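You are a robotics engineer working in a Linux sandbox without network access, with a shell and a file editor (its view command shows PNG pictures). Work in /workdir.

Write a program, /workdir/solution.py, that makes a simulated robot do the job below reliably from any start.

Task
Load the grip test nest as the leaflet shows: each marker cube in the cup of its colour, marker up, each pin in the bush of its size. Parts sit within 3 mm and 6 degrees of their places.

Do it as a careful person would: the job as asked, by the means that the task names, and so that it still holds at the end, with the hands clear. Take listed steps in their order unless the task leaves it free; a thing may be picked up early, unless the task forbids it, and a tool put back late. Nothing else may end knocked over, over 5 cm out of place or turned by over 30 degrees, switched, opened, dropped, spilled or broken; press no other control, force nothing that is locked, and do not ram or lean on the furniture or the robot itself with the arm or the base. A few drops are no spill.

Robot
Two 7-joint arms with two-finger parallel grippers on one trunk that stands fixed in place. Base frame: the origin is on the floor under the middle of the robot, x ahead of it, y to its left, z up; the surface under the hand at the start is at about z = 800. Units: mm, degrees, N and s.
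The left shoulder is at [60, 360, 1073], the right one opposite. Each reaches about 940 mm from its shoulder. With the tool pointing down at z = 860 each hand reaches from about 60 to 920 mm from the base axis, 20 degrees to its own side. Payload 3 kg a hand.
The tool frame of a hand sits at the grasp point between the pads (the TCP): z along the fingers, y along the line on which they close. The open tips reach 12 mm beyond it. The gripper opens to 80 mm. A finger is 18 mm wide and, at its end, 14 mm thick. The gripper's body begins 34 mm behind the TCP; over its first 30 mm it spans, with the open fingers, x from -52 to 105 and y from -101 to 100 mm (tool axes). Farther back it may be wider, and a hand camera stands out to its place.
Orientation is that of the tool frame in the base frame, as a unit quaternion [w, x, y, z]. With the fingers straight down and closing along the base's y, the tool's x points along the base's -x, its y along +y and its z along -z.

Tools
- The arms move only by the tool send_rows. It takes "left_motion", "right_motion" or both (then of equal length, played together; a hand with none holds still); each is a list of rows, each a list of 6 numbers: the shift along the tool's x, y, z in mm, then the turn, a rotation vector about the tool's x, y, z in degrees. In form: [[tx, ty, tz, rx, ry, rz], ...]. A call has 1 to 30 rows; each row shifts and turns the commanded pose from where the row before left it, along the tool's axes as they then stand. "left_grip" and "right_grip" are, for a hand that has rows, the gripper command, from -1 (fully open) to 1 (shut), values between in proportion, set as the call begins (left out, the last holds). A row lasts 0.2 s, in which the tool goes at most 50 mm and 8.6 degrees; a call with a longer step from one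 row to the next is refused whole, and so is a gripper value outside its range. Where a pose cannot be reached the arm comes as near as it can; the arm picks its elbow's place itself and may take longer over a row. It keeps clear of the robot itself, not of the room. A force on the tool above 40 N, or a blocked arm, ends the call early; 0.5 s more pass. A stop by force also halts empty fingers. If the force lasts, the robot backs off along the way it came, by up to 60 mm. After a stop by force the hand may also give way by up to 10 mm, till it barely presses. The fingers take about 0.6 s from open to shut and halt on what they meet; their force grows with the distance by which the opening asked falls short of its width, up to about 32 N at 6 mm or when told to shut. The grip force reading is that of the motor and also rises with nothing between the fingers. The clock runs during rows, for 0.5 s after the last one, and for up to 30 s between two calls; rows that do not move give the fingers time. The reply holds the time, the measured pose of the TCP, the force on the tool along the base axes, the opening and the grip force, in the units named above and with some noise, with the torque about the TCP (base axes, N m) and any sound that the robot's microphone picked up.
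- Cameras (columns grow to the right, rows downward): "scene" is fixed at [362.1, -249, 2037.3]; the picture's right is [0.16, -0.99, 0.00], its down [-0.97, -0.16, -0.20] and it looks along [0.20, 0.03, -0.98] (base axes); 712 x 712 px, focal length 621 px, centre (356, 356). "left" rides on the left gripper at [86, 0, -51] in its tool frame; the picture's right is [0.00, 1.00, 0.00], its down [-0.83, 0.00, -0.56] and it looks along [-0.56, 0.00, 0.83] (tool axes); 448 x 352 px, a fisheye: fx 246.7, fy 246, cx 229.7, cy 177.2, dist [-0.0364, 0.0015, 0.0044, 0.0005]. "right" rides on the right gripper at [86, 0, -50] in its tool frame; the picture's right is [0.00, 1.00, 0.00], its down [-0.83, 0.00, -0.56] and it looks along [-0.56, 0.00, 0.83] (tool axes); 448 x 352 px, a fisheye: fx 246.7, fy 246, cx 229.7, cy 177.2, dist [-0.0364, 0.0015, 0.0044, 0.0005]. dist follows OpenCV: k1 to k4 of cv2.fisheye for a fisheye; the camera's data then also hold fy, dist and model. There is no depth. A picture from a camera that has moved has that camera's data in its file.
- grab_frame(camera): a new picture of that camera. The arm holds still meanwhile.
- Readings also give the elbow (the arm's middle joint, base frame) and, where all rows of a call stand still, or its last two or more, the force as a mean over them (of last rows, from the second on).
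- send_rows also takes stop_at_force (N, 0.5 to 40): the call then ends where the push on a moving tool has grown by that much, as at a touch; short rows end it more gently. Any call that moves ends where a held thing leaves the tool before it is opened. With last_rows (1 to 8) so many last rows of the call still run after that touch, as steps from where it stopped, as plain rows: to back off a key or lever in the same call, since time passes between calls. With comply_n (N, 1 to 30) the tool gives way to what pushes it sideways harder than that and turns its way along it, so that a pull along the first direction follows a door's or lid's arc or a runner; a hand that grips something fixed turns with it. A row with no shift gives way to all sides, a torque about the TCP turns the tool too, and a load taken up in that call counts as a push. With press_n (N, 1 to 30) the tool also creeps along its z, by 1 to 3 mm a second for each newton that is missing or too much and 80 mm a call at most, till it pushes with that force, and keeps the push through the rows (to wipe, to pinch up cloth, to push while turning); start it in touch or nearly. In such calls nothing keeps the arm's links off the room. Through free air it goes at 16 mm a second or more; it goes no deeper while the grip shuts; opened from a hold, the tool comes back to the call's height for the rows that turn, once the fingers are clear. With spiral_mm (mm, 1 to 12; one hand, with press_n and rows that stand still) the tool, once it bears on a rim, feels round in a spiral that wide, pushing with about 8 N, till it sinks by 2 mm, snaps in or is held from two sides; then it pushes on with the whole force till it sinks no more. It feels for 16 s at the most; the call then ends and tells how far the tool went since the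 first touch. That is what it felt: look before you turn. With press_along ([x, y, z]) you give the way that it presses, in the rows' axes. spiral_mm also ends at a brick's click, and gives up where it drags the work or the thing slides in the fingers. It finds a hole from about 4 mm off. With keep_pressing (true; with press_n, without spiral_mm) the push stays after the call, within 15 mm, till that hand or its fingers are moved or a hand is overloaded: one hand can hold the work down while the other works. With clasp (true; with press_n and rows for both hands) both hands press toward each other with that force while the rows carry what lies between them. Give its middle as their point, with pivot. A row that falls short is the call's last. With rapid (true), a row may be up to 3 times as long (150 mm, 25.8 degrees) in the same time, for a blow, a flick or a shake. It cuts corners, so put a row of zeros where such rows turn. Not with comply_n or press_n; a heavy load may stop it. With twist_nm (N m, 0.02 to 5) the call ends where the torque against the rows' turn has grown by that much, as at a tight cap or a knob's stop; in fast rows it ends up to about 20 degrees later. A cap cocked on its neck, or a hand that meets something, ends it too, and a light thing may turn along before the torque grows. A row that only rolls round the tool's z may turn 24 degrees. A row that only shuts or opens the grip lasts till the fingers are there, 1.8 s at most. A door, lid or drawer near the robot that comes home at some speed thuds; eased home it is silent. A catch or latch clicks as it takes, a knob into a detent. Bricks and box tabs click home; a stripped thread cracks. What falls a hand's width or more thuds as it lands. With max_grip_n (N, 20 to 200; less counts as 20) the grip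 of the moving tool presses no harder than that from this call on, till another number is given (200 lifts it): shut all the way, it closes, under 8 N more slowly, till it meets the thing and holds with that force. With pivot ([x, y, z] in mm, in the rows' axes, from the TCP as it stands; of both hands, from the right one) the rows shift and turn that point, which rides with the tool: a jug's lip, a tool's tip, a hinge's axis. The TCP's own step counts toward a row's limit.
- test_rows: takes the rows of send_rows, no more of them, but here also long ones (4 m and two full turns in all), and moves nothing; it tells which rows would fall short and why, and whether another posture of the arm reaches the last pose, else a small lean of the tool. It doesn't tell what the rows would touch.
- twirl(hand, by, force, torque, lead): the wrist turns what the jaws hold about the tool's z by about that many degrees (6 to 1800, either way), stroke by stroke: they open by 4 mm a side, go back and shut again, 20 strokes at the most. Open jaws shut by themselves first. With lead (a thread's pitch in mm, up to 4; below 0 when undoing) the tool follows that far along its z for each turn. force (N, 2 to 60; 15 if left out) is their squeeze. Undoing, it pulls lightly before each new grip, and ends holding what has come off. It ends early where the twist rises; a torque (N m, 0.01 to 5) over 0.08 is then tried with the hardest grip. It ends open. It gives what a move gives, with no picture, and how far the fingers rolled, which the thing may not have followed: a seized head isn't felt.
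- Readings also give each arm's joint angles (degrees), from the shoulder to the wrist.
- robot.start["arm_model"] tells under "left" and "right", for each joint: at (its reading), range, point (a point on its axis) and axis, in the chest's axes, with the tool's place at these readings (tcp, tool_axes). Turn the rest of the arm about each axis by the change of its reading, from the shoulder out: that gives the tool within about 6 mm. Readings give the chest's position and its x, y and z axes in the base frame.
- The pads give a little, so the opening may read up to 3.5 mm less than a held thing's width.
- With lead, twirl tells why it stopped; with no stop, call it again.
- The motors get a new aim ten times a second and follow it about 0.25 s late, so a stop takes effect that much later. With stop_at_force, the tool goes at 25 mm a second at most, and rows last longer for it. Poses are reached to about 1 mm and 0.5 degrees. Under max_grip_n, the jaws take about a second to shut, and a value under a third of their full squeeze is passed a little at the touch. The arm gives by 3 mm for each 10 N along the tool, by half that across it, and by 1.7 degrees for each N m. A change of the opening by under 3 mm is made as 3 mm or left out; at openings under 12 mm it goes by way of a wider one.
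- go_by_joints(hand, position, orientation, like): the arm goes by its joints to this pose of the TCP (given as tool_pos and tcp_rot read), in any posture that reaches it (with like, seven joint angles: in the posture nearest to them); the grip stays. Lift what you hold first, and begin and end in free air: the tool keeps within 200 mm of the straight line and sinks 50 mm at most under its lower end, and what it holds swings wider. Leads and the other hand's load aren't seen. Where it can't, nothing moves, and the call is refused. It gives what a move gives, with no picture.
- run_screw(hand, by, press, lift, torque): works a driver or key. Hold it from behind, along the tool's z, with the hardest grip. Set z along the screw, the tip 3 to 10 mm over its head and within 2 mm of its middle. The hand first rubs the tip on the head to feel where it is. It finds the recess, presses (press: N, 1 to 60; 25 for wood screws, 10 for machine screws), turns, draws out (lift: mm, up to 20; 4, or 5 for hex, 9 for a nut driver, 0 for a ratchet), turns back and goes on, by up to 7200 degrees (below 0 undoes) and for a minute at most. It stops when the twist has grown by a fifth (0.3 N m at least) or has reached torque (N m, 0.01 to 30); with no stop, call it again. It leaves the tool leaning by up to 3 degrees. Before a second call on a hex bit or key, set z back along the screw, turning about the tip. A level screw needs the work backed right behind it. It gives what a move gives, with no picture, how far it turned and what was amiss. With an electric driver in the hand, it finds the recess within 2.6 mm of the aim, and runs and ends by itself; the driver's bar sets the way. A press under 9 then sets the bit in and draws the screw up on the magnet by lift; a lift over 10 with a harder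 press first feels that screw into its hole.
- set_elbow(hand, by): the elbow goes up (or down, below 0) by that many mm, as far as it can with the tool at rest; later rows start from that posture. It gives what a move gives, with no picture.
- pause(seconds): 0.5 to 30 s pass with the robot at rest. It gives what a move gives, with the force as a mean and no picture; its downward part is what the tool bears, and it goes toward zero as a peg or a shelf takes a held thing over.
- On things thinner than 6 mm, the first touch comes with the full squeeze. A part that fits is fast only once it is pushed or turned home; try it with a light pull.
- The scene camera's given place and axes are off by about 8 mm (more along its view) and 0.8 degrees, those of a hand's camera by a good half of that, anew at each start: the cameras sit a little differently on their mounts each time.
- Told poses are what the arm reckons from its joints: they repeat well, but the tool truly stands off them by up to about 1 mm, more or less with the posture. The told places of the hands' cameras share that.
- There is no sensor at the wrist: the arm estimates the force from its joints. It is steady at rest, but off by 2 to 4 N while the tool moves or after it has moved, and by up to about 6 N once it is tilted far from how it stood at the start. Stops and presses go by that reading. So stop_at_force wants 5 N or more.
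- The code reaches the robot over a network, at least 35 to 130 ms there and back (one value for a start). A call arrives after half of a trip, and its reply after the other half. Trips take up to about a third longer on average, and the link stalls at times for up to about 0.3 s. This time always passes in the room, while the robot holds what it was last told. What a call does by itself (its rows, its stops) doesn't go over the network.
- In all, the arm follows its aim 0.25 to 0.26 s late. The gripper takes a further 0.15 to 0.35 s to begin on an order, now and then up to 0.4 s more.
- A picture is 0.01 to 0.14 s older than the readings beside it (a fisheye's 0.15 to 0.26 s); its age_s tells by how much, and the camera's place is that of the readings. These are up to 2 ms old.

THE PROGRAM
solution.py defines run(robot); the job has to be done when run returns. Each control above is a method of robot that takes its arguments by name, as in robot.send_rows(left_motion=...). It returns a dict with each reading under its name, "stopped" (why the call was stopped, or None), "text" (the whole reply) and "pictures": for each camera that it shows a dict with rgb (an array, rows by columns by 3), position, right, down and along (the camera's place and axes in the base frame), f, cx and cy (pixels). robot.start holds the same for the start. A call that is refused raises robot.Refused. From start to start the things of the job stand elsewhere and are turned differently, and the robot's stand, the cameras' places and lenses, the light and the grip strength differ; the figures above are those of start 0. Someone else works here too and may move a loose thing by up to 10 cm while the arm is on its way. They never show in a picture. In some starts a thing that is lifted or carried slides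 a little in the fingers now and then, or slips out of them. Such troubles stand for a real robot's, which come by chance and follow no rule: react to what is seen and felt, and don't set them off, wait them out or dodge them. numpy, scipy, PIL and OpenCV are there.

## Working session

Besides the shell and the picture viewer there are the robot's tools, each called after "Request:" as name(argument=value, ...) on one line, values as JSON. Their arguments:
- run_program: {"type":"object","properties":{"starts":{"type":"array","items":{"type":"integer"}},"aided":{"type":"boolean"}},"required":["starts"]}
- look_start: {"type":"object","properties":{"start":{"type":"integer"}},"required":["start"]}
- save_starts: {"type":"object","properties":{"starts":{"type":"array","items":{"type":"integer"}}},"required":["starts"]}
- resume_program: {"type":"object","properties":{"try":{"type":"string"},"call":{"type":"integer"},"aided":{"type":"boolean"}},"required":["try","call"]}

Start 0 reads:
clock: 0.0
left_tool_pos: [585.6, 304.8, 1119.4]
left_tcp_rot: [0.0, 0.0, 1.0, 0.0]
left_ft_force: [0.0, 0.0, 0.0]
left_ft_torque: [0.0, 0.0, 0.0]
left_width: 80.0
left_gripper_force: 0.0
left_joint angles: [3.9, -5.1, 2.0, 117.3, 0.2, 67.9, 5.9]
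left_elbow: [114.0, 353.1, 1395.0]
right_tool_pos: [553.8, -233.1, 1105.4]
right_tcp_rot: [0.0, 0.0, 1.0, 0.0]
right_ft_force: [0.0, 0.0, 0.0]
right_ft_torque: [0.0, 0.0, 0.0]
right_width: 80.0
right_gripper_force: 0.1
right_joint angles: [8.8, -7.9, 5.4, 122.5, 0.8, 65.4, 13.8]
right_elbow: [95.9, -346.9, 1397.0]
chest position: [-0.1, 0.1, 1073.0]
chest axes: [[1.0, -0.0002, 0.0], [0.0002, 1.0, 0.0], [0.0, 0.0, 1.0]]
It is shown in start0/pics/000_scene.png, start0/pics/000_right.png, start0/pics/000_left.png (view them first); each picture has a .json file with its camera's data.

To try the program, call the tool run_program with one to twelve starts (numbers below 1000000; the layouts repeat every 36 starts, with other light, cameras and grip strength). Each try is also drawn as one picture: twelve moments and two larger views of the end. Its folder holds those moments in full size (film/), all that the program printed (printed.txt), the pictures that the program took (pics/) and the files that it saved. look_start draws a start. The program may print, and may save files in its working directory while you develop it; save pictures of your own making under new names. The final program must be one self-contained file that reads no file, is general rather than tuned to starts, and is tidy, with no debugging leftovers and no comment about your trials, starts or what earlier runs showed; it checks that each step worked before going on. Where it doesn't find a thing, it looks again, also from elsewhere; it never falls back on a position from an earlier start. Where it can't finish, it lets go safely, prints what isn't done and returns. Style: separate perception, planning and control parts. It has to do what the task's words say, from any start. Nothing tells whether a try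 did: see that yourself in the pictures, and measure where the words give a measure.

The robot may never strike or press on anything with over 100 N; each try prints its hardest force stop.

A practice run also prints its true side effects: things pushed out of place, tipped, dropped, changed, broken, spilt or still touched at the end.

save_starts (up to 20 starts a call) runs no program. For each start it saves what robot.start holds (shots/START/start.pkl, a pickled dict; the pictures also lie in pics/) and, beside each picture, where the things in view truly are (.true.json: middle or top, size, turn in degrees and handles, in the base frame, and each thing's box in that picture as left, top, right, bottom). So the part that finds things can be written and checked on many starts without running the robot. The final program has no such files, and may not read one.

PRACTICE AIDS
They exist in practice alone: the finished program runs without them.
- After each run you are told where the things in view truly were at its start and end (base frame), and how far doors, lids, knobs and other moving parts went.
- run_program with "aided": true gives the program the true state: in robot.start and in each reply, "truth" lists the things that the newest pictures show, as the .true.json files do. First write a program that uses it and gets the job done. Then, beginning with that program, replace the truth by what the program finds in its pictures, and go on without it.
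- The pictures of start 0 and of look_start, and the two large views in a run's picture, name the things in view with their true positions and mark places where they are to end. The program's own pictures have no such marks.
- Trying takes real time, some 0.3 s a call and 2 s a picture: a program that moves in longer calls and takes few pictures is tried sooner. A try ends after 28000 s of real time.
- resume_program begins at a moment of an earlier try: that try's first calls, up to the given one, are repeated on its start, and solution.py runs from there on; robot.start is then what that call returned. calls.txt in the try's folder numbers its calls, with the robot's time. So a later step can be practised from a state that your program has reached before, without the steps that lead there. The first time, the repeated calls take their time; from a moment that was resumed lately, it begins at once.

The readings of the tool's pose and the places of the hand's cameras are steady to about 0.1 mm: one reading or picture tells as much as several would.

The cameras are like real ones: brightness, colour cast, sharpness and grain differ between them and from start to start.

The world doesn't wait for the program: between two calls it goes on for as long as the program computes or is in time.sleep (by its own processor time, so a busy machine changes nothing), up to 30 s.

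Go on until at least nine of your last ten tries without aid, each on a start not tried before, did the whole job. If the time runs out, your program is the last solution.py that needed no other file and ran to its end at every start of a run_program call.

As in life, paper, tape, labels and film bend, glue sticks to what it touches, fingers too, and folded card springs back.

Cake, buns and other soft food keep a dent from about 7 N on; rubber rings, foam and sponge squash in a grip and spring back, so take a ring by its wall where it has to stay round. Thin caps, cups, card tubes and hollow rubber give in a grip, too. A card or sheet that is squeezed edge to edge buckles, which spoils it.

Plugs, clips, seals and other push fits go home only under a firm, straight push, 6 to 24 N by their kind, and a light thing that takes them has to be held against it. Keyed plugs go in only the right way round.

```bash
cd /workdir; ls -laR . | head -50; cat start0/pics/*.json; nproc; free -g; python3 --version
```

```text
.:
total 16
drwxr-xr-x  4 agent agent 4096 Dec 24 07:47 .
drwxr-xr-x 22 root  root  4096 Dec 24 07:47 ..
drwxr-xr-x  2 agent agent 4096 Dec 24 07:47 pics
drwxr-xr-x  3 agent agent 4096 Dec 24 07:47 start0

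./pics:
total 8
drwxr-xr-x 2 agent agent 4096 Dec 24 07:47 .
drwxr-xr-x 4 agent agent 4096 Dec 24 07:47 ..

./start0:
total 12
drwxr-xr-x 3 agent agent 4096 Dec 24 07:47 .
drwxr-xr-x 4 agent agent 4096 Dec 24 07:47 ..
drwxr-xr-x 2 agent agent 4096 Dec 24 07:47 pics

./start0/pics:
total 1152
drwxr-xr-x 2 agent agent   4096 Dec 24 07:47 .
drwxr-xr-x 3 agent agent   4096 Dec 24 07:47 ..
-rw-r--r-- 1 agent agent    267 Jan  1  1970 000_left.json
-rw-r--r-- 1 agent agent 226756 Jan  1  1970 000_left.png
-rw-r--r-- 1 agent agent    270 Jan  1  1970 000_right.json
-rw-r--r-- 1 agent agent 278120 Jan  1  1970 000_right.png
-rw-r--r-- 1 agent agent    195 Jan  1  1970 000_scene.json
-rw-r--r-- 1 agent agent 649101 Jan  1  1970 000_scene.png
{"position": [499.7, 303.6, 1170.5], "right": [-0.0002, 1.0, -0.0001], "down": [0.8282, 0.0002, 0.5604], "along": [0.5604, 0.0, -0.8282], "f": 246.7, "cx": 229.7, "cy": 177.2, "fy": 246.0, "dist": [-0.0364, 0.0015, 0.0044, 0.0005], "model": "fisheye", "age_s": 0.237}{"position": [468.2, -233.8, 1155.9], "right": [-0.001, 1.0, -0.0005], "down": [0.8278, 0.0011, 0.5609], "along": [0.5609, 0.0002, -0.8279], "f": 246.7, "cx": 229.7, "cy": 177.2, "fy": 246.0, "dist": [-0.0364, 0.0015, 0.0044, 0.0005], "model": "fisheye", "age_s": 0.216}{"position": [362.1, -249.0, 2037.3], "right": [0.1623, -0.9867, 0.0], "down": [-0.9665, -0.159, -0.2016], "along": [0.199, 0.0327, -0.9795], "f": 620.9, "cx": 356.0, "cy": 356.0, "age_s": 0.046}2
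               total        used        free      shared  buff/cache   available
Mem:               3           0           3           0           0           3
Swap:              0           0           0
Python 3.13.15
```

View /workdir/start0/pics/000_scene.png

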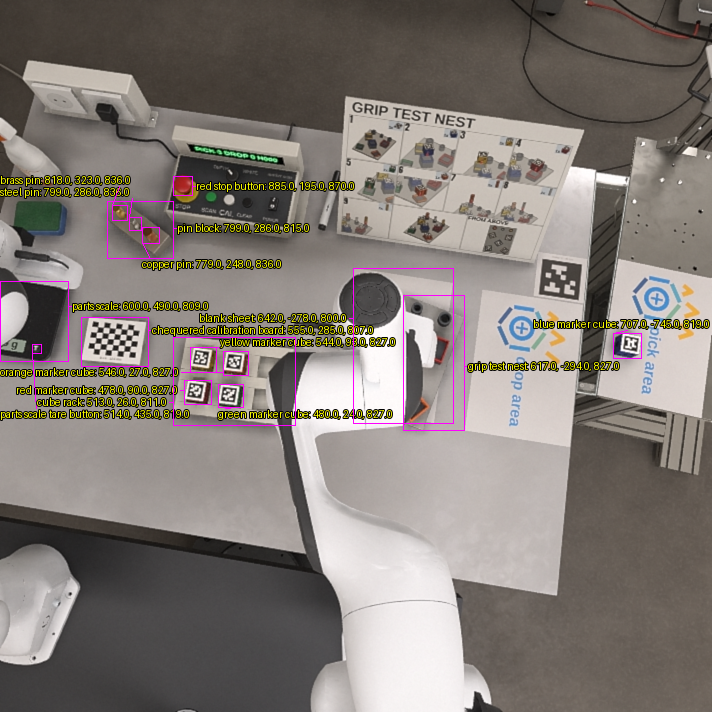

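View /workdir/start0/pics/000_right.png

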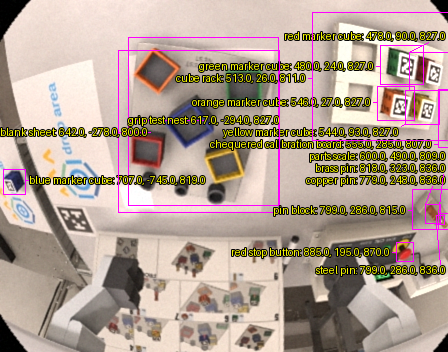

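View /workdir/start0/pics/000_left.png

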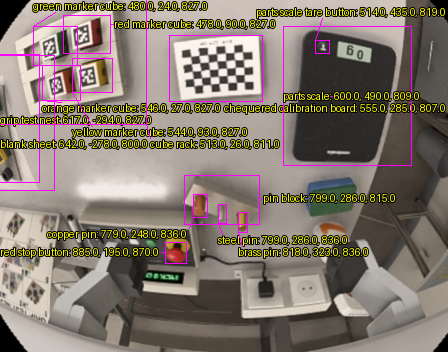

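Request:
save_starts(starts=[0,1,2,3,4,5,6,7,8,9,10,11,12,13,14,15,16,17,18,19])

```text
shots/0: start.pkl, pics/000_scene.true.json, pics/000_right.true.json, pics/000_left.true.json
shots/1: start.pkl, pics/000_scene.true.json, pics/000_right.true.json, pics/000_left.true.json
shots/2: start.pkl, pics/000_scene.true.json, pics/000_right.true.json, pics/000_left.true.json
shots/3: start.pkl, pics/000_scene.true.json, pics/000_right.true.json, pics/000_left.true.json
shots/4: start.pkl, pics/000_scene.true.json, pics/000_right.true.json, pics/000_left.true.json
shots/5: start.pkl, pics/000_scene.true.json, pics/000_right.true.json, pics/000_left.true.json
shots/6: start.pkl, pics/000_scene.true.json, pics/000_right.true.json, pics/000_left.true.json
shots/7: start.pkl, pics/000_scene.true.json, pics/000_right.true.json, pics/000_left.true.json
shots/8: start.pkl, pics/000_scene.true.json, pics/000_right.true.json, pics/000_left.true.json
shots/9: start.pkl, pics/000_scene.true.json, pics/000_right.true.json, pics/000_left.true.json
shots/10: start.pkl, pics/000_scene.true.json, pics/000_right.true.json, pics/000_left.true.json
shots/11: start.pkl, pics/000_scene.true.json, pics/000_right.true.json, pics/000_left.true.json
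shots/12: start.pkl, pics/000_scene.true.json, pics/000_right.true.json, pics/000_left.true.json
shots/13: start.pkl, pics/000_scene.true.json, pics/000_right.true.json, pics/000_left.true.json
shots/14: start.pkl, pics/000_scene.true.json, pics/000_right.true.json, pics/000_left.true.json
shots/15: start.pkl, pics/000_scene.true.json, pics/000_right.true.json, pics/000_left.true.json
shots/16: start.pkl, pics/000_scene.true.json, pics/000_right.true.json, pics/000_left.true.json
shots/17: start.pkl, pics/000_scene.true.json, pics/000_right.true.json, pics/000_left.true.json
shots/18: start.pkl, pics/000_scene.true.json, pics/000_right.true.json, pics/000_left.true.json
shots/19: start.pkl, pics/000_scene.true.json, pics/000_right.true.json, pics/000_left.true.json
```

```bash
cd /workdir; ls -R shots | head -40; cat shots/0/pics/*scene*.true.json; python3 -c "
import pickle
s=pickle.load(open('shots/0/start.pkl','rb'))
for k,v in s.items():
    if k!='pictures': print(k,v)
for k,v in s['pictures'].items(): print(k,{a:(b if a!='rgb' else b.shape) for a,b in v.items()})
"; pip list 2>/dev/null
```

```text
shots:
0
1
10
11
12
13
14
15
16
17
18
19
2
3
4
5
6
7
8
9

shots/0:
pics
start.pkl

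shots/0/pics:
000_left.json
000_left.png
000_left.true.json
000_right.json
000_right.png
000_right.true.json
000_scene.json
000_scene.png
000_scene.true.json

shots/1:
pics
start.pkl
{"time_s": 0.0, "things": [{"name": "grip test nest", "centre": [617.0, -294.0, 827.0], "size": [196.0, 250.0, 54.0], "yaw": -102.0, "tilt": 0, "foot_top_z": [800.0, 854.0], "box": [403, 295, 464, 430]}, {"name": "blue marker cube", "centre": [707.0, -745.0, 819.0], "size": [38.0, 38.0, 38.0], "yaw": -93.0, "tilt": 0, "foot_top_z": [800.0, 838.0], "box": [613, 333, 641, 358]}, {"name": "green marker cube", "centre": [480.0, 24.0, 827.0], "size": [38.0, 38.0, 38.0], "yaw": -88.0, "tilt": 0, "foot_top_z": [808.0, 846.0], "box": [218, 384, 243, 407]}, {"name": "orange marker cube", "centre": [546.0, 27.0, 827.0], "size": [38.0, 38.0, 38.0], "yaw": -88.0, "tilt": 0, "foot_top_z": [808.0, 846.0], "box": [223, 351, 248, 375]}, {"name": "red marker cube", "centre": [478.0, 90.0, 827.0], "size": [38.0, 38.0, 38.0], "yaw": -89.0, "tilt": 0, "foot_top_z": [808.0, 846.0], "box": [184, 380, 211, 404]}, {"name": "yellow marker cube", "centre": [544.0, 93.0, 827.0], "size": [38.0, 38.0, 38.0], "yaw": -89.0, "tilt": 0, "foot_top_z": [808.0, 846.0], "box": [190, 347, 216, 372]}, {"name": "copper pin", "centre": [779.0, 248.0, 836.0], "size": [21.0, 21.0, 60.0], "yaw": -118.0, "tilt": 0, "foot_top_z": [806.0, 866.0], "box": [142, 227, 159, 243]}, {"name": "steel pin", "centre": [799.0, 286.0, 836.0], "size": [13.0, 13.0, 60.0], "yaw": -118.0, "tilt": 0, "foot_top_z": [806.0, 866.0], "box": [129, 217, 141, 230]}, {"name": "brass pin", "centre": [818.0, 323.0, 836.0], "size": [17.0, 17.0, 60.0], "yaw": -118.0, "tilt": 0, "foot_top_z": [806.0, 866.0], "box": [112, 205, 127, 220]}, {"name": "chequered calibration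 board", "centre": [555.0, 285.0, 807.0], "size": [120.0, 90.0, 15.0], "yaw": -86.0, "tilt": 0, "foot_top_z": [800.0, 815.0], "box": [81, 317, 148, 366]}, {"name": "blank sheet", "centre": [642.0, -278.0, 800.0], "corners": [[790.0, -383.0, 800.0], [790.0, -173.0, 800.0], [493.0, -173.0, 800.0], [493.0, -383.0, 800.0]], "top_z": 801.0, "own_corners": [[493.0, -173.0, 800.0], [493.0, -383.0, 800.0], [790.0, -383.0, 800.0], [790.0, -173.0, 800.0]], "lies_open": 1.0, "box": [353, 268, 453, 423]}, {"name": "parts scale tare button", "centre": [514.0, 435.0, 819.0], "handles": [[514.0, 435.0, 821.0]], "moves": "slides", "axis": [0.0, 0.0, -1.0], "now": -0.0, "shut_open": [0.0, 2.0], "box": [32, 344, 41, 353]}, {"name": "parts scale", "centre": [600.0, 490.0, 809.0], "size": [170.0, 220.0, 18.0], "yaw": -90.0, "tilt": 0, "foot_top_z": [800.0, 818.0], "box": [0, 281, 68, 361]}, {"name": "pin block", "centre": [799.0, 286.0, 815.0], "size": [130.0, 50.0, 30.0], "yaw": -118.0, "tilt": 0, "foot_top_z": [800.0, 830.0], "box": [107, 201, 173, 258]}, {"name": "cube rack", "centre": [513.0, 26.0, 811.0], "size": [220.0, 154.0, 22.0], "yaw": -88.0, "tilt": 0, "foot_top_z": [800.0, 822.0], "box": [173, 337, 295, 425]}, {"name": "red stop button", "centre": [885.0, 195.0, 870.0], "handles": [[885.0, 195.0, 879.0]], "moves": "slides", "axis": [0.0, 0.0, -1.0], "now": 0.0, "shut_open": [0.0, 8.0], "box": [173, 176, 192, 195]}]}stopped None
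text clock: 0.0
left_tool_pos: [585.6, 304.8, 1119.4]
left_tcp_rot: [0.0, 0.0, 1.0, 0.0]
left_ft_force: [0.0, 0.0, 0.0]
left_ft_torque: [0.0, 0.0, 0.0]
left_width: 80.0
left_gripper_force: 0.0
left_joint angles: [3.9, -5.1, 2.0, 117.3, 0.2, 67.9, 5.9]
left_elbow: [114.0, 353.1, 1395.0]
right_tool_pos: [553.8, -233.1, 1105.4]
right_tcp_rot: [0.0, 0.0, 1.0, 0.0]
right_ft_force: [0.0, 0.0, 0.0]
right_ft_torque: [0.0, 0.0, 0.0]
right_width: 80.0
right_gripper_force: 0.1
right_joint angles: [8.8, -7.9, 5.4, 122.5, 0.8, 65.4, 13.8]
right_elbow: [95.9, -346.9, 1397.0]
chest position: [-0.1, 0.1, 1073.0]
chest axes: [[1.0, -0.0002, 0.0], [0.0002, 1.0, 0.0], [0.0, 0.0, 1.0]]
clock 0.0
left_tool_pos [585.6, 304.8, 1119.4]
left_tcp_rot [0.0, 0.0, 1.0, 0.0]
left_ft_force [0.0, 0.0, 0.0]
left_ft_torque [0.0, 0.0, 0.0]
left_width 80.0
left_gripper_force 0.0
left_joint angles [3.9, -5.1, 2.0, 117.3, 0.2, 67.9, 5.9]
left_elbow [114.0, 353.1, 1395.0]
right_tool_pos [553.8, -233.1, 1105.4]
right_tcp_rot [0.0, 0.0, 1.0, 0.0]
right_ft_force [0.0, 0.0, 0.0]
right_ft_torque [0.0, 0.0, 0.0]
right_width 80.0
right_gripper_force 0.1
right_joint angles [8.8, -7.9, 5.4, 122.5, 0.8, 65.4, 13.8]
right_elbow [95.9, -346.9, 1397.0]
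chest position [-0.1, 0.1, 1073.0]
chest axes [[1.0, -0.0002, 0.0], [0.0002, 1.0, 0.0], [0.0, 0.0, 1.0]]
arm_model {'left': {'at': [3.93, -5.11, 2.01, 117.28, 0.17, 67.85, 5.86], 'range': [[-164.0, 164.0], [-99.0, 99.0], [-164.0, 164.0], [6.0, 174.0], [-164.0, 164.0], [-33.0, 179.0], [-209.0, 119.0]], 'point': [[60.0, 360.0, 0.0], [60.0, 360.0, 0.0], [31.9, 361.9, 314.7], [113.7, 353.4, 322.1], [498.3, 313.6, 253.5], [498.3, 313.6, 253.5], [585.8, 304.6, 146.4]], 'axis': [[0.0, 0.0, -1.0], [0.0686, 0.9976, 0.0], [0.0888, -0.0061, -0.996], [0.1035, 0.9946, 0.0031], [-0.9211, 0.0947, 0.3775], [0.1024, 0.9947, 0.0004], [0.0006, -0.0005, 1.0]], 'slides': [False, False, False, False, False, False, False], 'tcp': [585.8, 304.7, 46.4], 'tool_axes': [[-1.0, 0.0002, 0.0006], [0.0002, 1.0, 0.0005], [-0.0006, 0.0005, -1.0]]}, 'right': {'at': [8.75, -7.91, 5.44, 122.49, 0.82, 65.41, 13.77], 'range': [[-164.0, 164.0], [-99.0, 99.0], [-164.0, 164.0], [6.0, 174.0], [-164.0, 164.0], [-33.0, 179.0], [-209.0, 119.0]], 'point': [[60.0, -360.0, 0.0], [60.0, -360.0, 0.0], [17.0, -366.6, 313.0], [96.2, -346.5, 324.3], [468.4, -253.9, 239.4], [468.4, -253.9, 239.4], [553.8, -232.9, 132.4]], 'axis': [[0.0, 0.0, 1.0], [-0.1522, 0.9884, 0.0], [-0.136, -0.0209, 0.9905], [-0.2443, 0.9696, -0.013], [0.8829, 0.2168, -0.4164], [-0.2385, 0.9711, 0.0], [-0.0002, 0.0, -1.0]], 'slides': [False, False, False, False, False, False, False], 'tcp': [553.8, -232.9, 32.4], 'tool_axes': [[-1.0, -0.0004, 0.0002], [-0.0004, 1.0, 0.0], [-0.0002, 0.0, -1.0]]}}
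scene {'position': array([ 362.1, -249. , 2037.3]), 'right': array([ 0.1623, -0.9867,  0.    ]), 'down': array([-0.9665, -0.159 , -0.2016]), 'along': array([ 0.199 ,  0.0327, -0.9795]), 'f': 620.9, 'cx': 356.0, 'cy': 356.0, 'age_s': 0.046, 'rgb': (712, 712, 3)}
right {'position': array([ 468.2, -233.8, 1155.9]), 'right': array([-1.e-03,  1.e+00, -5.e-04]), 'down': array([0.8278, 0.0011, 0.5609]), 'along': array([ 5.609e-01,  2.000e-04, -8.279e-01]), 'f': 246.7, 'cx': 229.7, 'cy': 177.2, 'fy': 246.0, 'dist': array([-0.0364,  0.0015,  0.0044,  0.0005]), 'model': 'fisheye', 'age_s': 0.216, 'rgb': (352, 448, 3)}
left {'position': array([ 499.7,  303.6, 1170.5]), 'right': array([-2.e-04,  1.e+00, -1.e-04]), 'down': array([8.282e-01, 2.000e-04, 5.604e-01]), 'along': array([ 0.5604,  0.    , -0.8282]), 'f': 246.7, 'cx': 229.7, 'cy': 177.2, 'fy': 246.0, 'dist': array([-0.0364,  0.0015,  0.0044,  0.0005]), 'model': 'fisheye', 'age_s': 0.237, 'rgb': (352, 448, 3)}
```

Request:
save_starts(starts=[20,21,22,23,24,25,26,27,28,29,30,31,32,33,34,35])

```text
shots/20: start.pkl, pics/000_scene.true.json, pics/000_right.true.json, pics/000_left.true.json
shots/21: start.pkl, pics/000_scene.true.json, pics/000_right.true.json, pics/000_left.true.json
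shots/22: start.pkl, pics/000_scene.true.json, pics/000_right.true.json, pics/000_left.true.json
shots/23: start.pkl, pics/000_scene.true.json, pics/000_right.true.json, pics/000_left.true.json
shots/24: start.pkl, pics/000_scene.true.json, pics/000_right.true.json, pics/000_left.true.json
shots/25: start.pkl, pics/000_scene.true.json, pics/000_right.true.json, pics/000_left.true.json
shots/26: start.pkl, pics/000_scene.true.json, pics/000_right.true.json, pics/000_left.true.json
shots/27: start.pkl, pics/000_scene.true.json, pics/000_right.true.json, pics/000_left.true.json
shots/28: start.pkl, pics/000_scene.true.json, pics/000_right.true.json, pics/000_left.true.json
shots/29: start.pkl, pics/000_scene.true.json, pics/000_right.true.json, pics/000_left.true.json
shots/30: start.pkl, pics/000_scene.true.json, pics/000_right.true.json, pics/000_left.true.json
shots/31: start.pkl, pics/000_scene.true.json, pics/000_right.true.json, pics/000_left.true.json
shots/32: start.pkl, pics/000_scene.true.json, pics/000_right.true.json, pics/000_left.true.json
shots/33: start.pkl, pics/000_scene.true.json, pics/000_right.true.json, pics/000_left.true.json
shots/34: start.pkl, pics/000_scene.true.json, pics/000_right.true.json, pics/000_left.true.json
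shots/35: start.pkl, pics/000_scene.true.json, pics/000_right.true.json, pics/000_left.true.json
```

```bash
cd /workdir; mkdir -p v; python3 -c "
from PIL import Image
import pickle
for g in range(9):
    im=Image.new('RGB',(1424,1424))
    for k in range(4):
        s=pickle.load(open(f'shots/{g*4+k}/start.pkl','rb'))
        im.paste(Image.fromarray(s['pictures']['scene']['rgb']),((k%2)*712,(k//2)*712))
    im.save(f'v/m{g}.png')
s=pickle.load(open(f'shots/0/start.pkl','rb'))
Image.fromarray(s['pictures']['scene']['rgb']).crop((330,90,590,270)).resize((1300,900),Image.LANCZOS).save('v/leaf.png')
"; python3 -c "import cv2,scipy,numpy;print(cv2.__version__,scipy.__version__,numpy.__version__, hasattr(cv2,'aruco'))"
```

```text
4.12.0 1.16.1 2.3.5 True
```

View /workdir/v/m0.png

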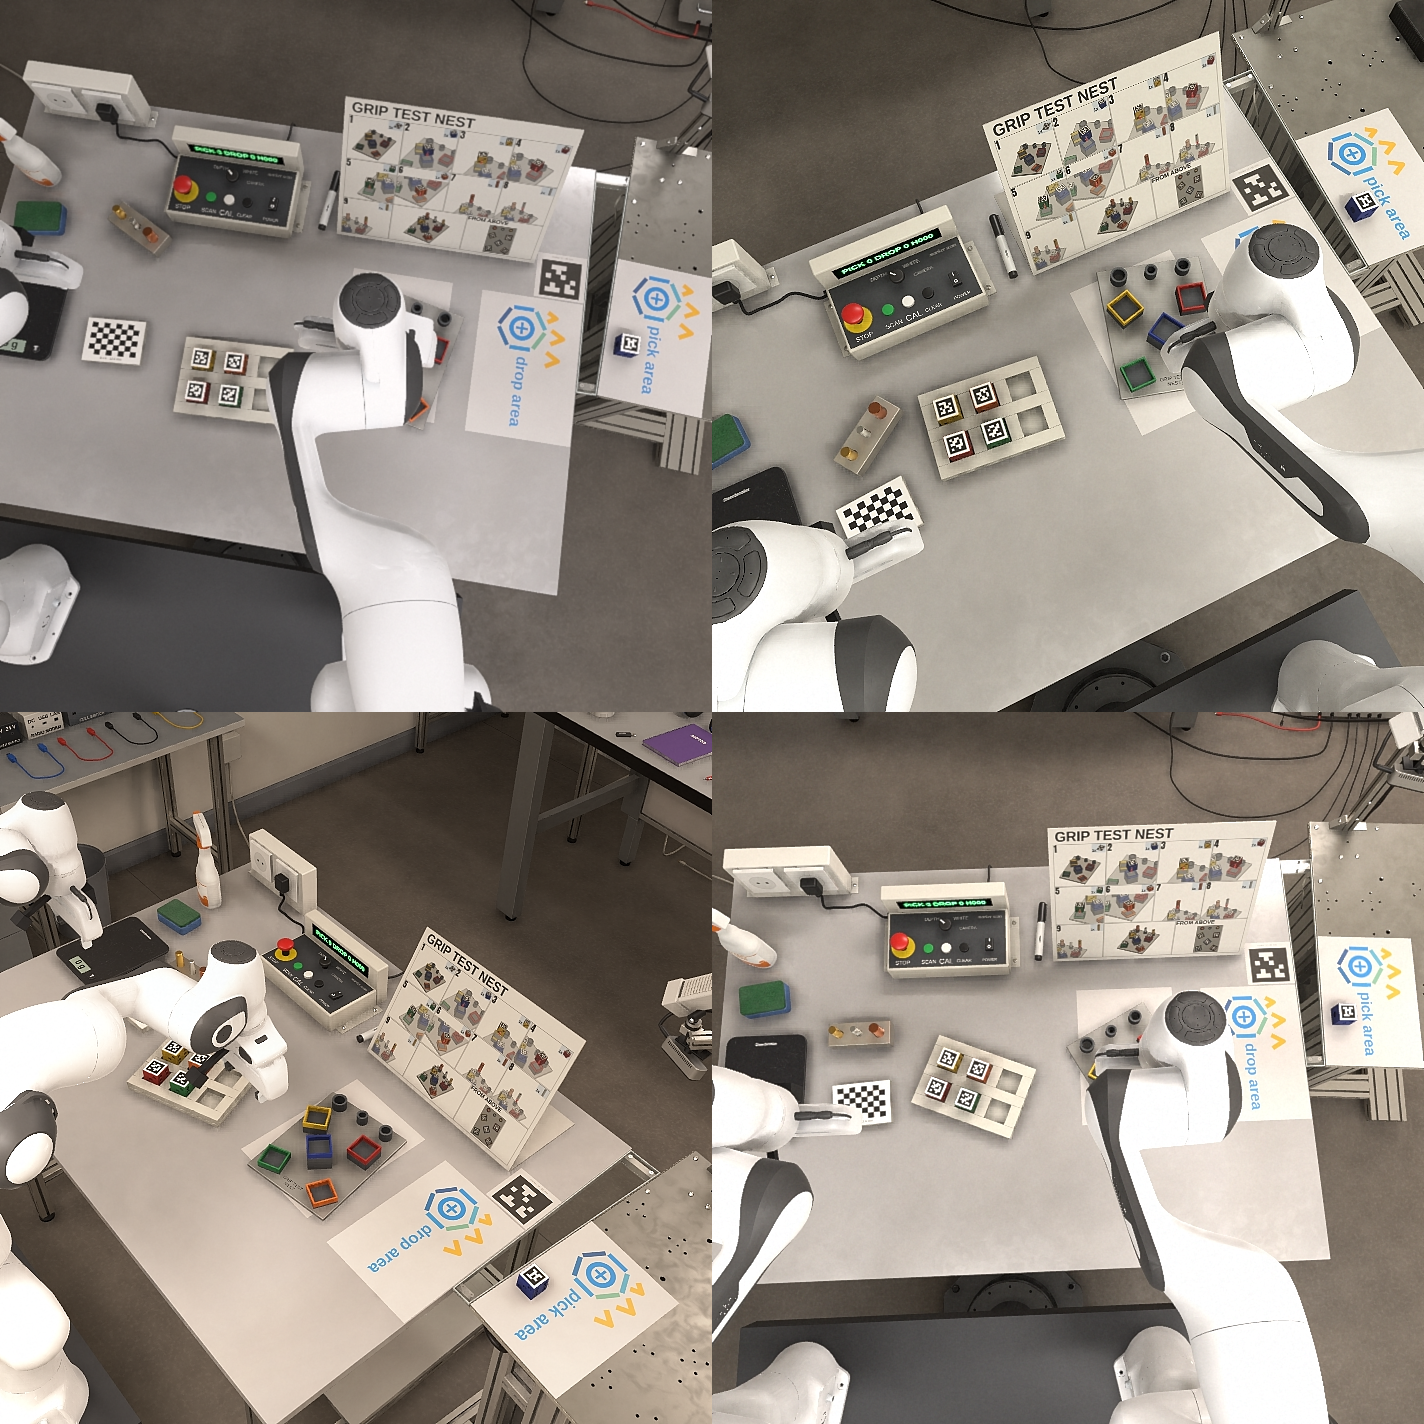

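View /workdir/v/leaf.png

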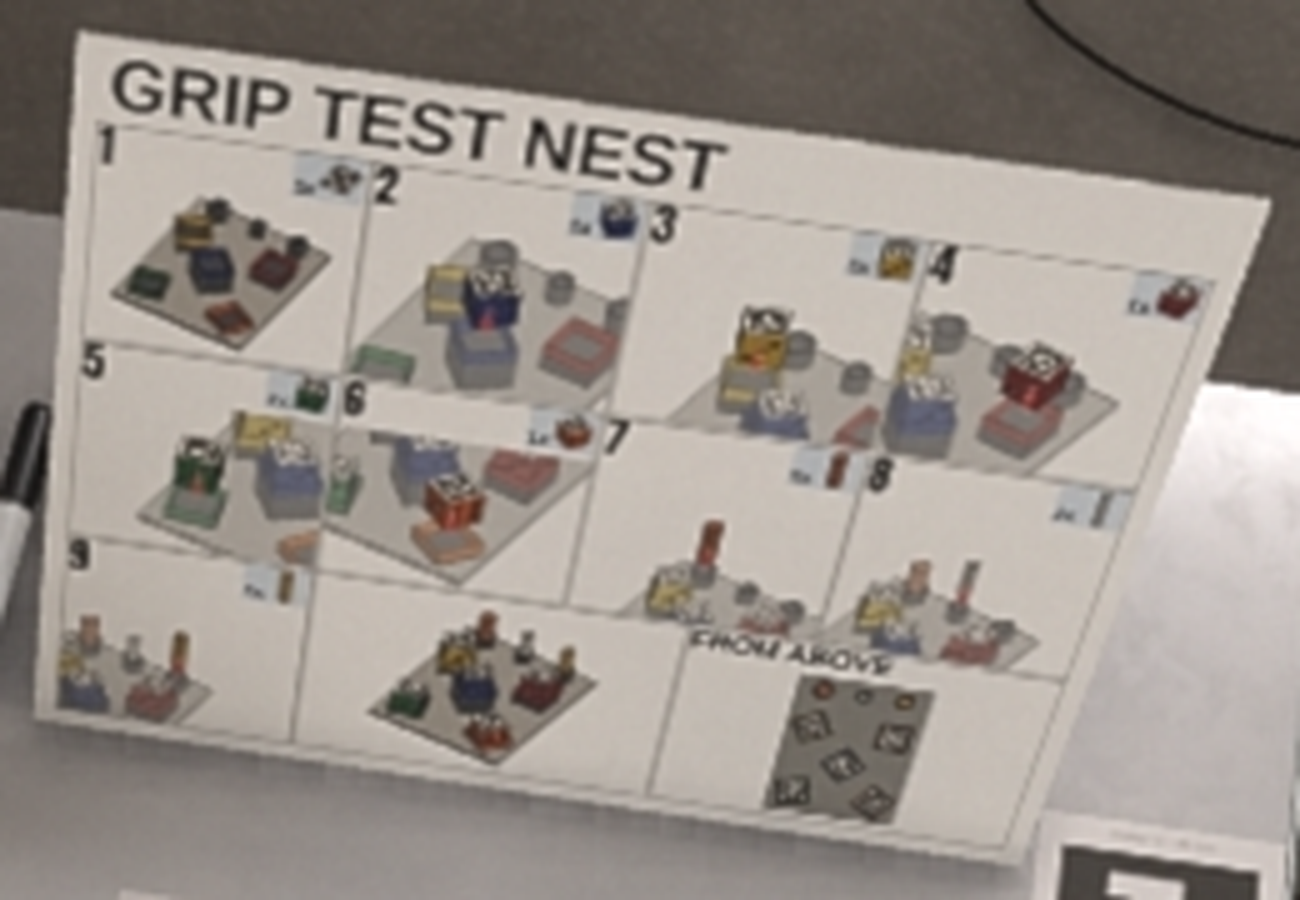

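```bash
cd /workdir; cat > truth.py <<'E'
import json,glob,pickle
def truth(s):
    T={}
    for f in sorted(glob.glob(f'shots/{s}/pics/*.true.json')):
        for t in json.load(open(f))['things']: T.setdefault(t['name'],t)
    return T
def start(s): return pickle.load(open(f'shots/{s}/start.pkl','rb'))
E
python3 -c "
from truth import *
for s in range(36):
    T=truth(s); S=start(s)
    def f(n):
        if n not in T: return n[:5]+' -'
        t=T[n]; return '%s %d,%d,%d y%d'%(n[:5],*t['centre'],t.get('yaw',0))
    print(s,' | '.join(f(n) for n in ['grip test nest','blue marker cube','cube rack','pin block','red stop button']), S['pictures']['scene']['position'].round(), S['pictures']['scene']['f'])
names=set()
for s in range(36): names|={(k,tuple(v.get('size',[]))) for k,v in truth(s).items()}
print(sorted(names))
"
```

```text
0 grip  617,-294,827 y-102 | blue  707,-745,819 y-93 | cube  513,26,811 y-88 | pin b 799,286,815 y-118 | red s 885,195,870 y0 [ 362. -249. 2037.] 620.9
1 grip  709,-395,827 y-106 | blue  757,-845,819 y-93 | cube  682,-49,811 y-96 | pin b 741,154,815 y-54 | red s - [ 379.  -84. 1930.] 658.0
2 grip  718,-291,827 y-81 | blue  807,-745,819 y-93 | cube  619,31,811 y-68 | pin b 793,292,815 y-82 | red s - [  -34. -1222.  2316.] 978.1
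3 grip  650,-341,827 y-61 | blue  757,-795,819 y-93 | cube  633,0,811 y-112 | pin b 753,240,815 y-89 | red s - [ 418. -192. 1998.] 570.6
4 grip  672,-239,827 y-107 | blue  757,-745,819 y-93 | cube  578,40,811 y-107 | pin b - | red s - [ 272. -415. 2323.] 802.0
5 grip  667,-203,827 y-82 | blue  757,-695,819 y-93 | cube  761,86,811 y-85 | pin b 755,326,815 y-115 | red s 935,245,870 y0 [ 430. -215. 1980.] 575.9
6 grip  653,-266,827 y-70 | blue  757,-745,819 y-93 | cube  729,56,811 y-73 | pin b 793,270,815 y-92 | red s - [ 438. -572. 1920.] 705.5
7 grip  710,-293,827 y-100 | blue  757,-745,819 y-93 | cube  680,41,811 y-98 | pin b 731,289,815 y-120 | red s 935,195,870 y0 [ 388. -247. 1981.] 599.0
8 grip  715,-213,827 y-92 | blue  757,-695,819 y-93 | cube  710,103,811 y-108 | pin b - | red s - [ 300.  -81. 2143.] 690.7
9 grip  607,-242,827 y-116 | blue  707,-745,819 y-93 | cube  708,85,811 y-96 | pin b 703,307,815 y-74 | red s - [ 218. -293. 2316.] 762.2
10 grip  756,-330,827 y-89 | blue  807,-795,819 y-93 | cube  644,-90,811 y-81 | pin b 825,203,815 y-95 | red s - [ 369. -393. 1966.] 609.1
11 grip  733,-293,827 y-84 | blue  807,-745,819 y-93 | cube  665,20,811 y-66 | pin b 825,303,815 y-112 | red s - [ 275. -239. 1961.] 594.6
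12 grip  628,-393,827 y-109 | blue  707,-845,819 y-93 | cube  642,-58,811 y-88 | pin b 747,184,815 y-112 | red s 885,95,870 y0 [  432. -1101.  1622.] 654.6
13 grip  623,-336,827 y-86 | blue  707,-845,819 y-93 | cube  619,-69,811 y-83 | pin b 815,198,815 y-113 | red s 885,95,870 y0 [ 355. -401. 2013.] 612.2
14 grip  702,-311,827 y-66 | blue  757,-795,819 y-93 | cube  691,17,811 y-100 | pin b 730,259,815 y-127 | red s - [ 439. -987. 1685.] 651.6
15 grip  642,-257,827 y-70 | blue  707,-745,819 y-93 | cube  528,58,811 y-79 | pin b 816,306,815 y-122 | red s - [ 395. -962. 1744.] 650.0
16 grip  744,-382,827 y-119 | blue  807,-845,819 y-93 | cube  605,-87,811 y-95 | pin b 819,212,815 y-78 | red s 985,95,870 y0 [ 351. -189. 1998.] 565.8
17 grip  639,-333,827 y-76 | blue  707,-845,819 y-93 | cube  - | pin b 781,79,815 y-87 | red s 885,95,870 y0 [ 250. -349. 1966.] 689.7
18 grip  648,-411,827 y-112 | blue  707,-895,819 y-93 | cube  701,-95,811 y-101 | pin b 778,114,815 y-100 | red s 885,45,870 y0 [  249. -1181.  1477.] 769.7
19 grip  665,-198,827 y-97 | blue  757,-695,819 y-93 | cube  644,47,811 y-92 | pin b 798,309,815 y-97 | red s - [  27. -970. 1191.] 589.2
20 grip  738,-335,827 y-89 | blue  807,-795,819 y-93 | cube  609,-80,811 y-112 | pin b 828,214,815 y-62 | red s - [ 426. -277. 1997.] 615.4
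21 grip  772,-313,827 y-88 | blue  807,-795,819 y-93 | cube  764,-16,811 y-85 | pin b 772,226,815 y-104 | red s - [ 367. -754. 1815.] 675.1
22 grip  667,-365,827 y-95 | blue  707,-845,819 y-93 | cube  - | pin b 757,221,815 y-91 | red s 885,95,870 y0 [  396. -1092.  1616.] 658.7
23 grip  695,-364,827 y-99 | blue  757,-845,819 y-93 | cube  759,-87,811 y-80 | pin b 804,189,815 y-106 | red s 935,95,870 y0 [  440. -1151.  1526.] 701.2
24 grip  651,-261,827 y-85 | blue  707,-745,819 y-93 | cube  557,1,811 y-63 | pin b 788,333,815 y-67 | red s - [   -8. -1300.  1666.] 894.4
25 grip  603,-403,827 y-111 | blue  707,-895,819 y-93 | cube  639,-97,811 y-107 | pin b 768,188,815 y-87 | red s 885,45,870 y0 [ -11. -985. 1542.] 611.8
26 grip  698,-257,827 y-108 | blue  757,-695,819 y-93 | cube  628,86,811 y-76 | pin b 819,381,815 y-95 | red s - [ 421. -300. 2019.] 615.8
27 grip  656,-322,827 y-84 | blue  707,-795,819 y-93 | cube  678,1,811 y-125 | pin b 788,271,815 y-109 | red s 885,145,870 y0 [ 360. -259. 1999.] 584.1
28 grip  644,-294,827 y-104 | blue  707,-745,819 y-93 | cube  605,68,811 y-87 | pin b 734,273,815 y-71 | red s 885,195,870 y0 [ 235. -299. 1947.] 596.3
29 grip  739,-289,827 y-116 | blue  807,-795,819 y-93 | cube  664,18,811 y-63 | pin b 839,243,815 y-109 | red s - [ 437.   90. 1945.] 707.0
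30 grip  778,-338,827 y-105 | blue  857,-795,819 y-93 | cube  724,7,811 y-97 | pin b 838,262,815 y-104 | red s - [ 504. -533. 1971.] 656.5
31 grip  655,-428,827 y-90 | blue  757,-895,819 y-93 | cube  550,-110,811 y-124 | pin b 762,163,815 y-92 | red s - [ 370. -289. 2020.] 556.4
32 grip  601,-349,827 y-101 | blue  707,-845,819 y-93 | cube  588,-66,811 y-72 | pin b 780,160,815 y-85 | red s 885,95,870 y0 [ 348.  -24. 1945.] 681.6
33 grip  651,-298,827 y-73 | blue  707,-745,819 y-93 | cube  696,-34,811 y-91 | pin b 742,273,815 y-57 | red s 885,195,870 y0 [ 342. -232. 1961.] 589.8
34 grip  587,-438,827 y-112 | blue  707,-895,819 y-93 | cube  - | pin b 672,165,815 y-79 | red s 885,45,870 y0 [ 170. -217. 2307.] 814.0
35 grip  699,-295,827 y-118 | blue  807,-795,819 y-93 | cube  703,-5,811 y-98 | pin b - | red s - [ 472. -243. 2009.] 589.0
[('blank sheet', ()), ('blue marker cube', (38.0, 38.0, 38.0)), ('brass pin', (17.0, 17.0, 60.0)), ('chequered calibration board', (120.0, 90.0, 15.0)), ('clear button', ()), ('console power switch', ()), ('copper pin', (21.0, 21.0, 60.0)), ('cube rack', (220.0, 154.0, 22.0)), ('drop area sheet', ()), ('green marker cube', (38.0, 38.0, 38.0)), ('grip test nest', (196.0, 250.0, 54.0)), ('nest leaflet', (420.0, 193.0, 265.0)), ('orange marker cube', (38.0, 38.0, 38.0)), ('parts scale', (170.0, 220.0, 18.0)), ('parts scale tare button', ()), ('pin block', (130.0, 50.0, 30.0)), ('red marker cube', (38.0, 38.0, 38.0)), ('red stop button', ()), ('scan button', ()), ('sponge', ()), ('steel pin', (13.0, 13.0, 60.0)), ('yellow marker cube', (38.0, 38.0, 38.0))]
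```

View /workdir/v/m1.png

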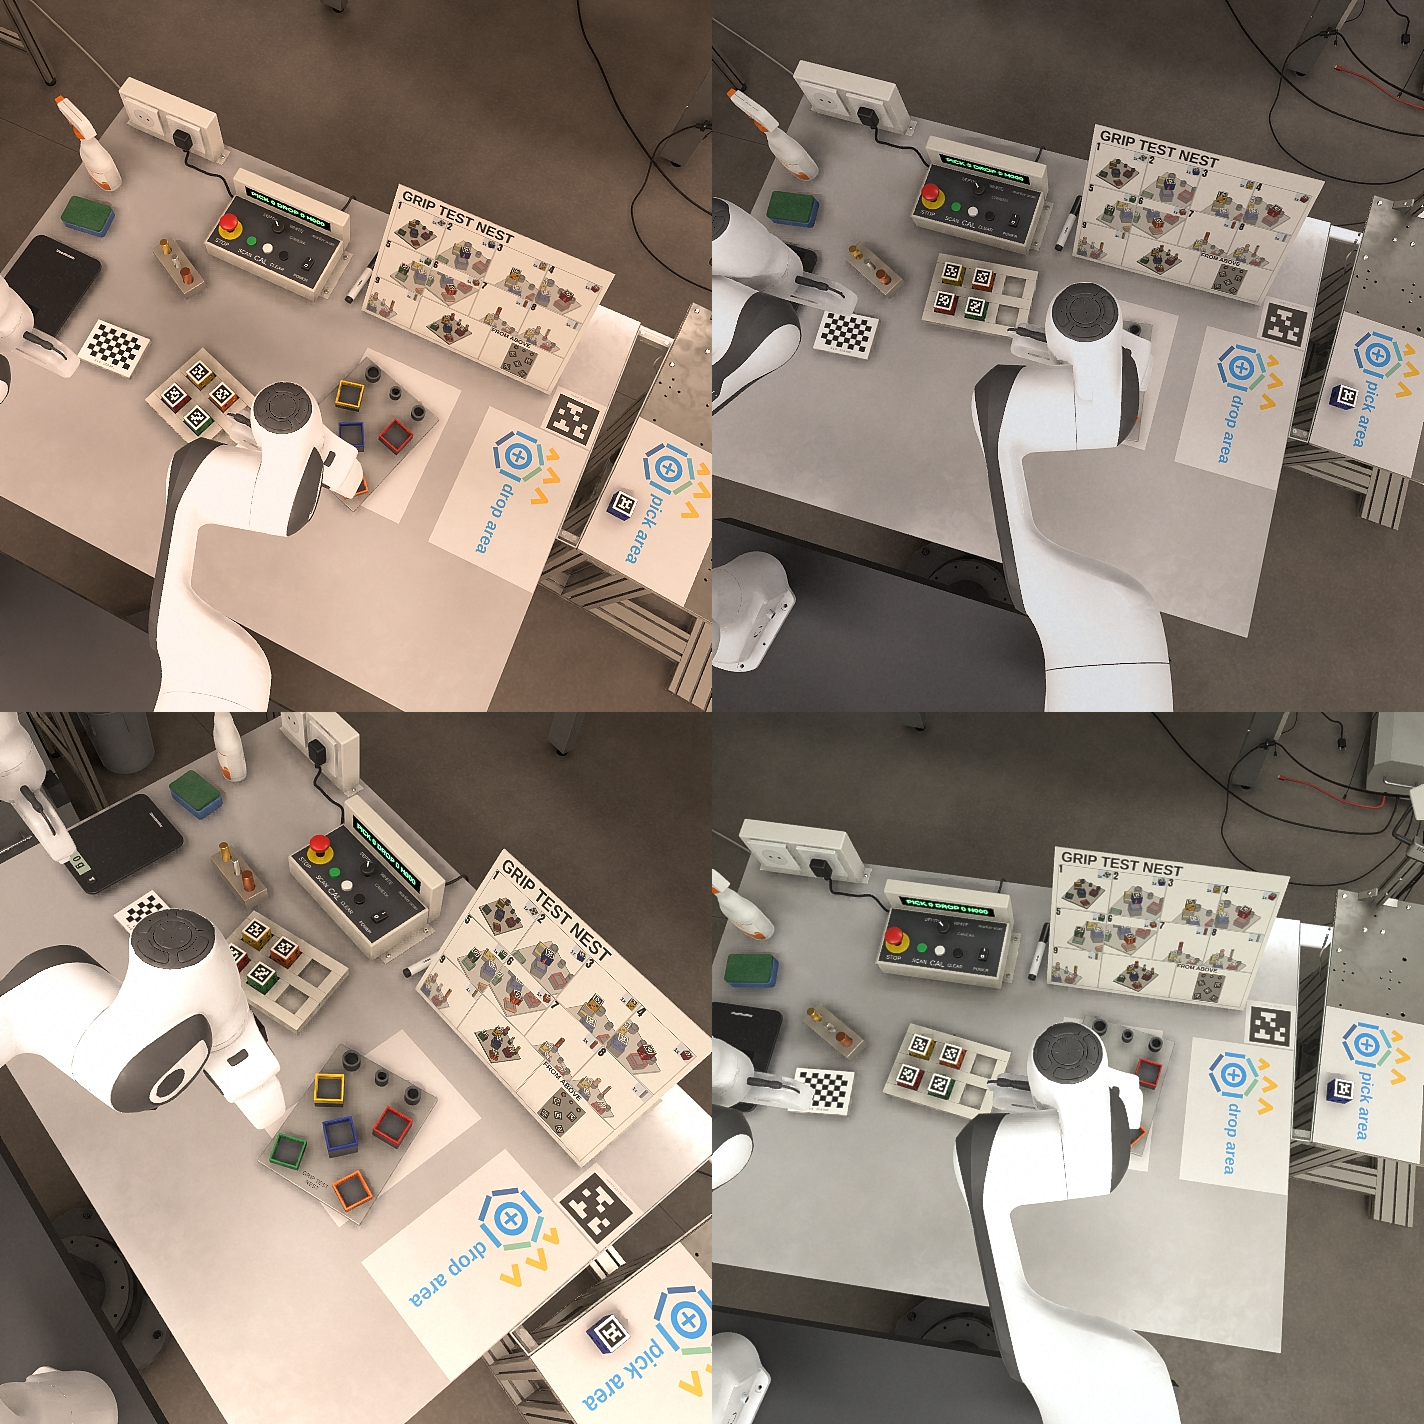

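View /workdir/v/m2.png

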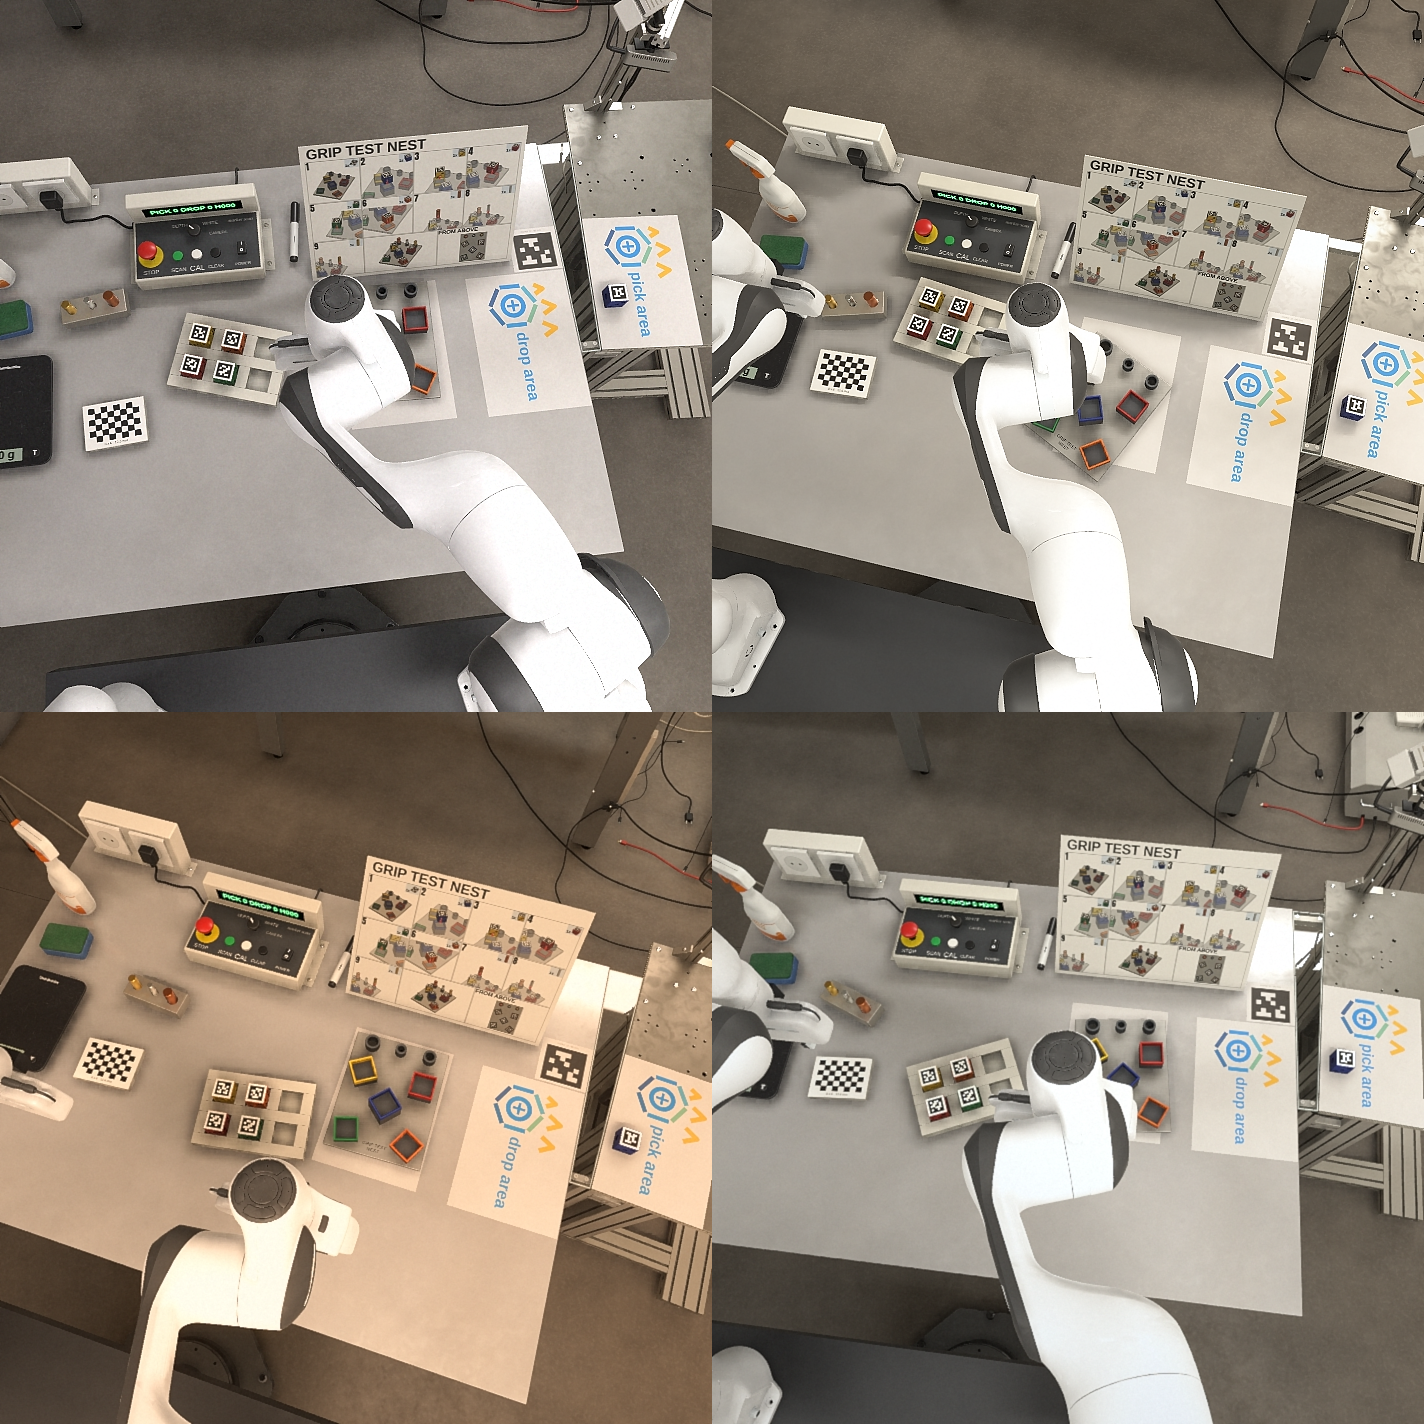

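Request:
look_start(start=10)

```text
clock: 0.0
left_tool_pos: [490.8, 174.7, 1106.2]
left_tcp_rot: [0.0, 0.0, 1.0, 0.0]
left_ft_force: [0.0, 0.0, 0.0]
left_ft_torque: [0.0, 0.0, 0.0]
left_width: 80.1
left_gripper_force: 0.2
left_joint angles: [14.1, -15.2, 8.5, 129.8, 2.5, 65.2, 21.2]
left_elbow: [53.1, 348.9, 1399.0]
right_tool_pos: [447.2, -262.2, 1049.0]
right_tcp_rot: [0.0, 0.001, 1.0, 0.0]
right_ft_force: [0.0, 0.0, 0.0]
right_ft_torque: [0.0, 0.0, 0.0]
right_width: 80.1
right_gripper_force: 0.0
right_joint angles: [8.5, -24.6, 5.4, 147.3, 2.7, 57.3, 12.1]
right_elbow: [3.2, -360.9, 1395.1]
chest position: [0.3, -0.1, 1072.9]
chest axes: [[1.0, -0.0002, 0.0], [0.0002, 1.0, 0.0], [0.0, 0.0, 1.0]]
pictures: runs/003_start10/pics/000_scene.png, runs/003_start10/pics/000_right.png, runs/003_start10/pics/000_left.png
```

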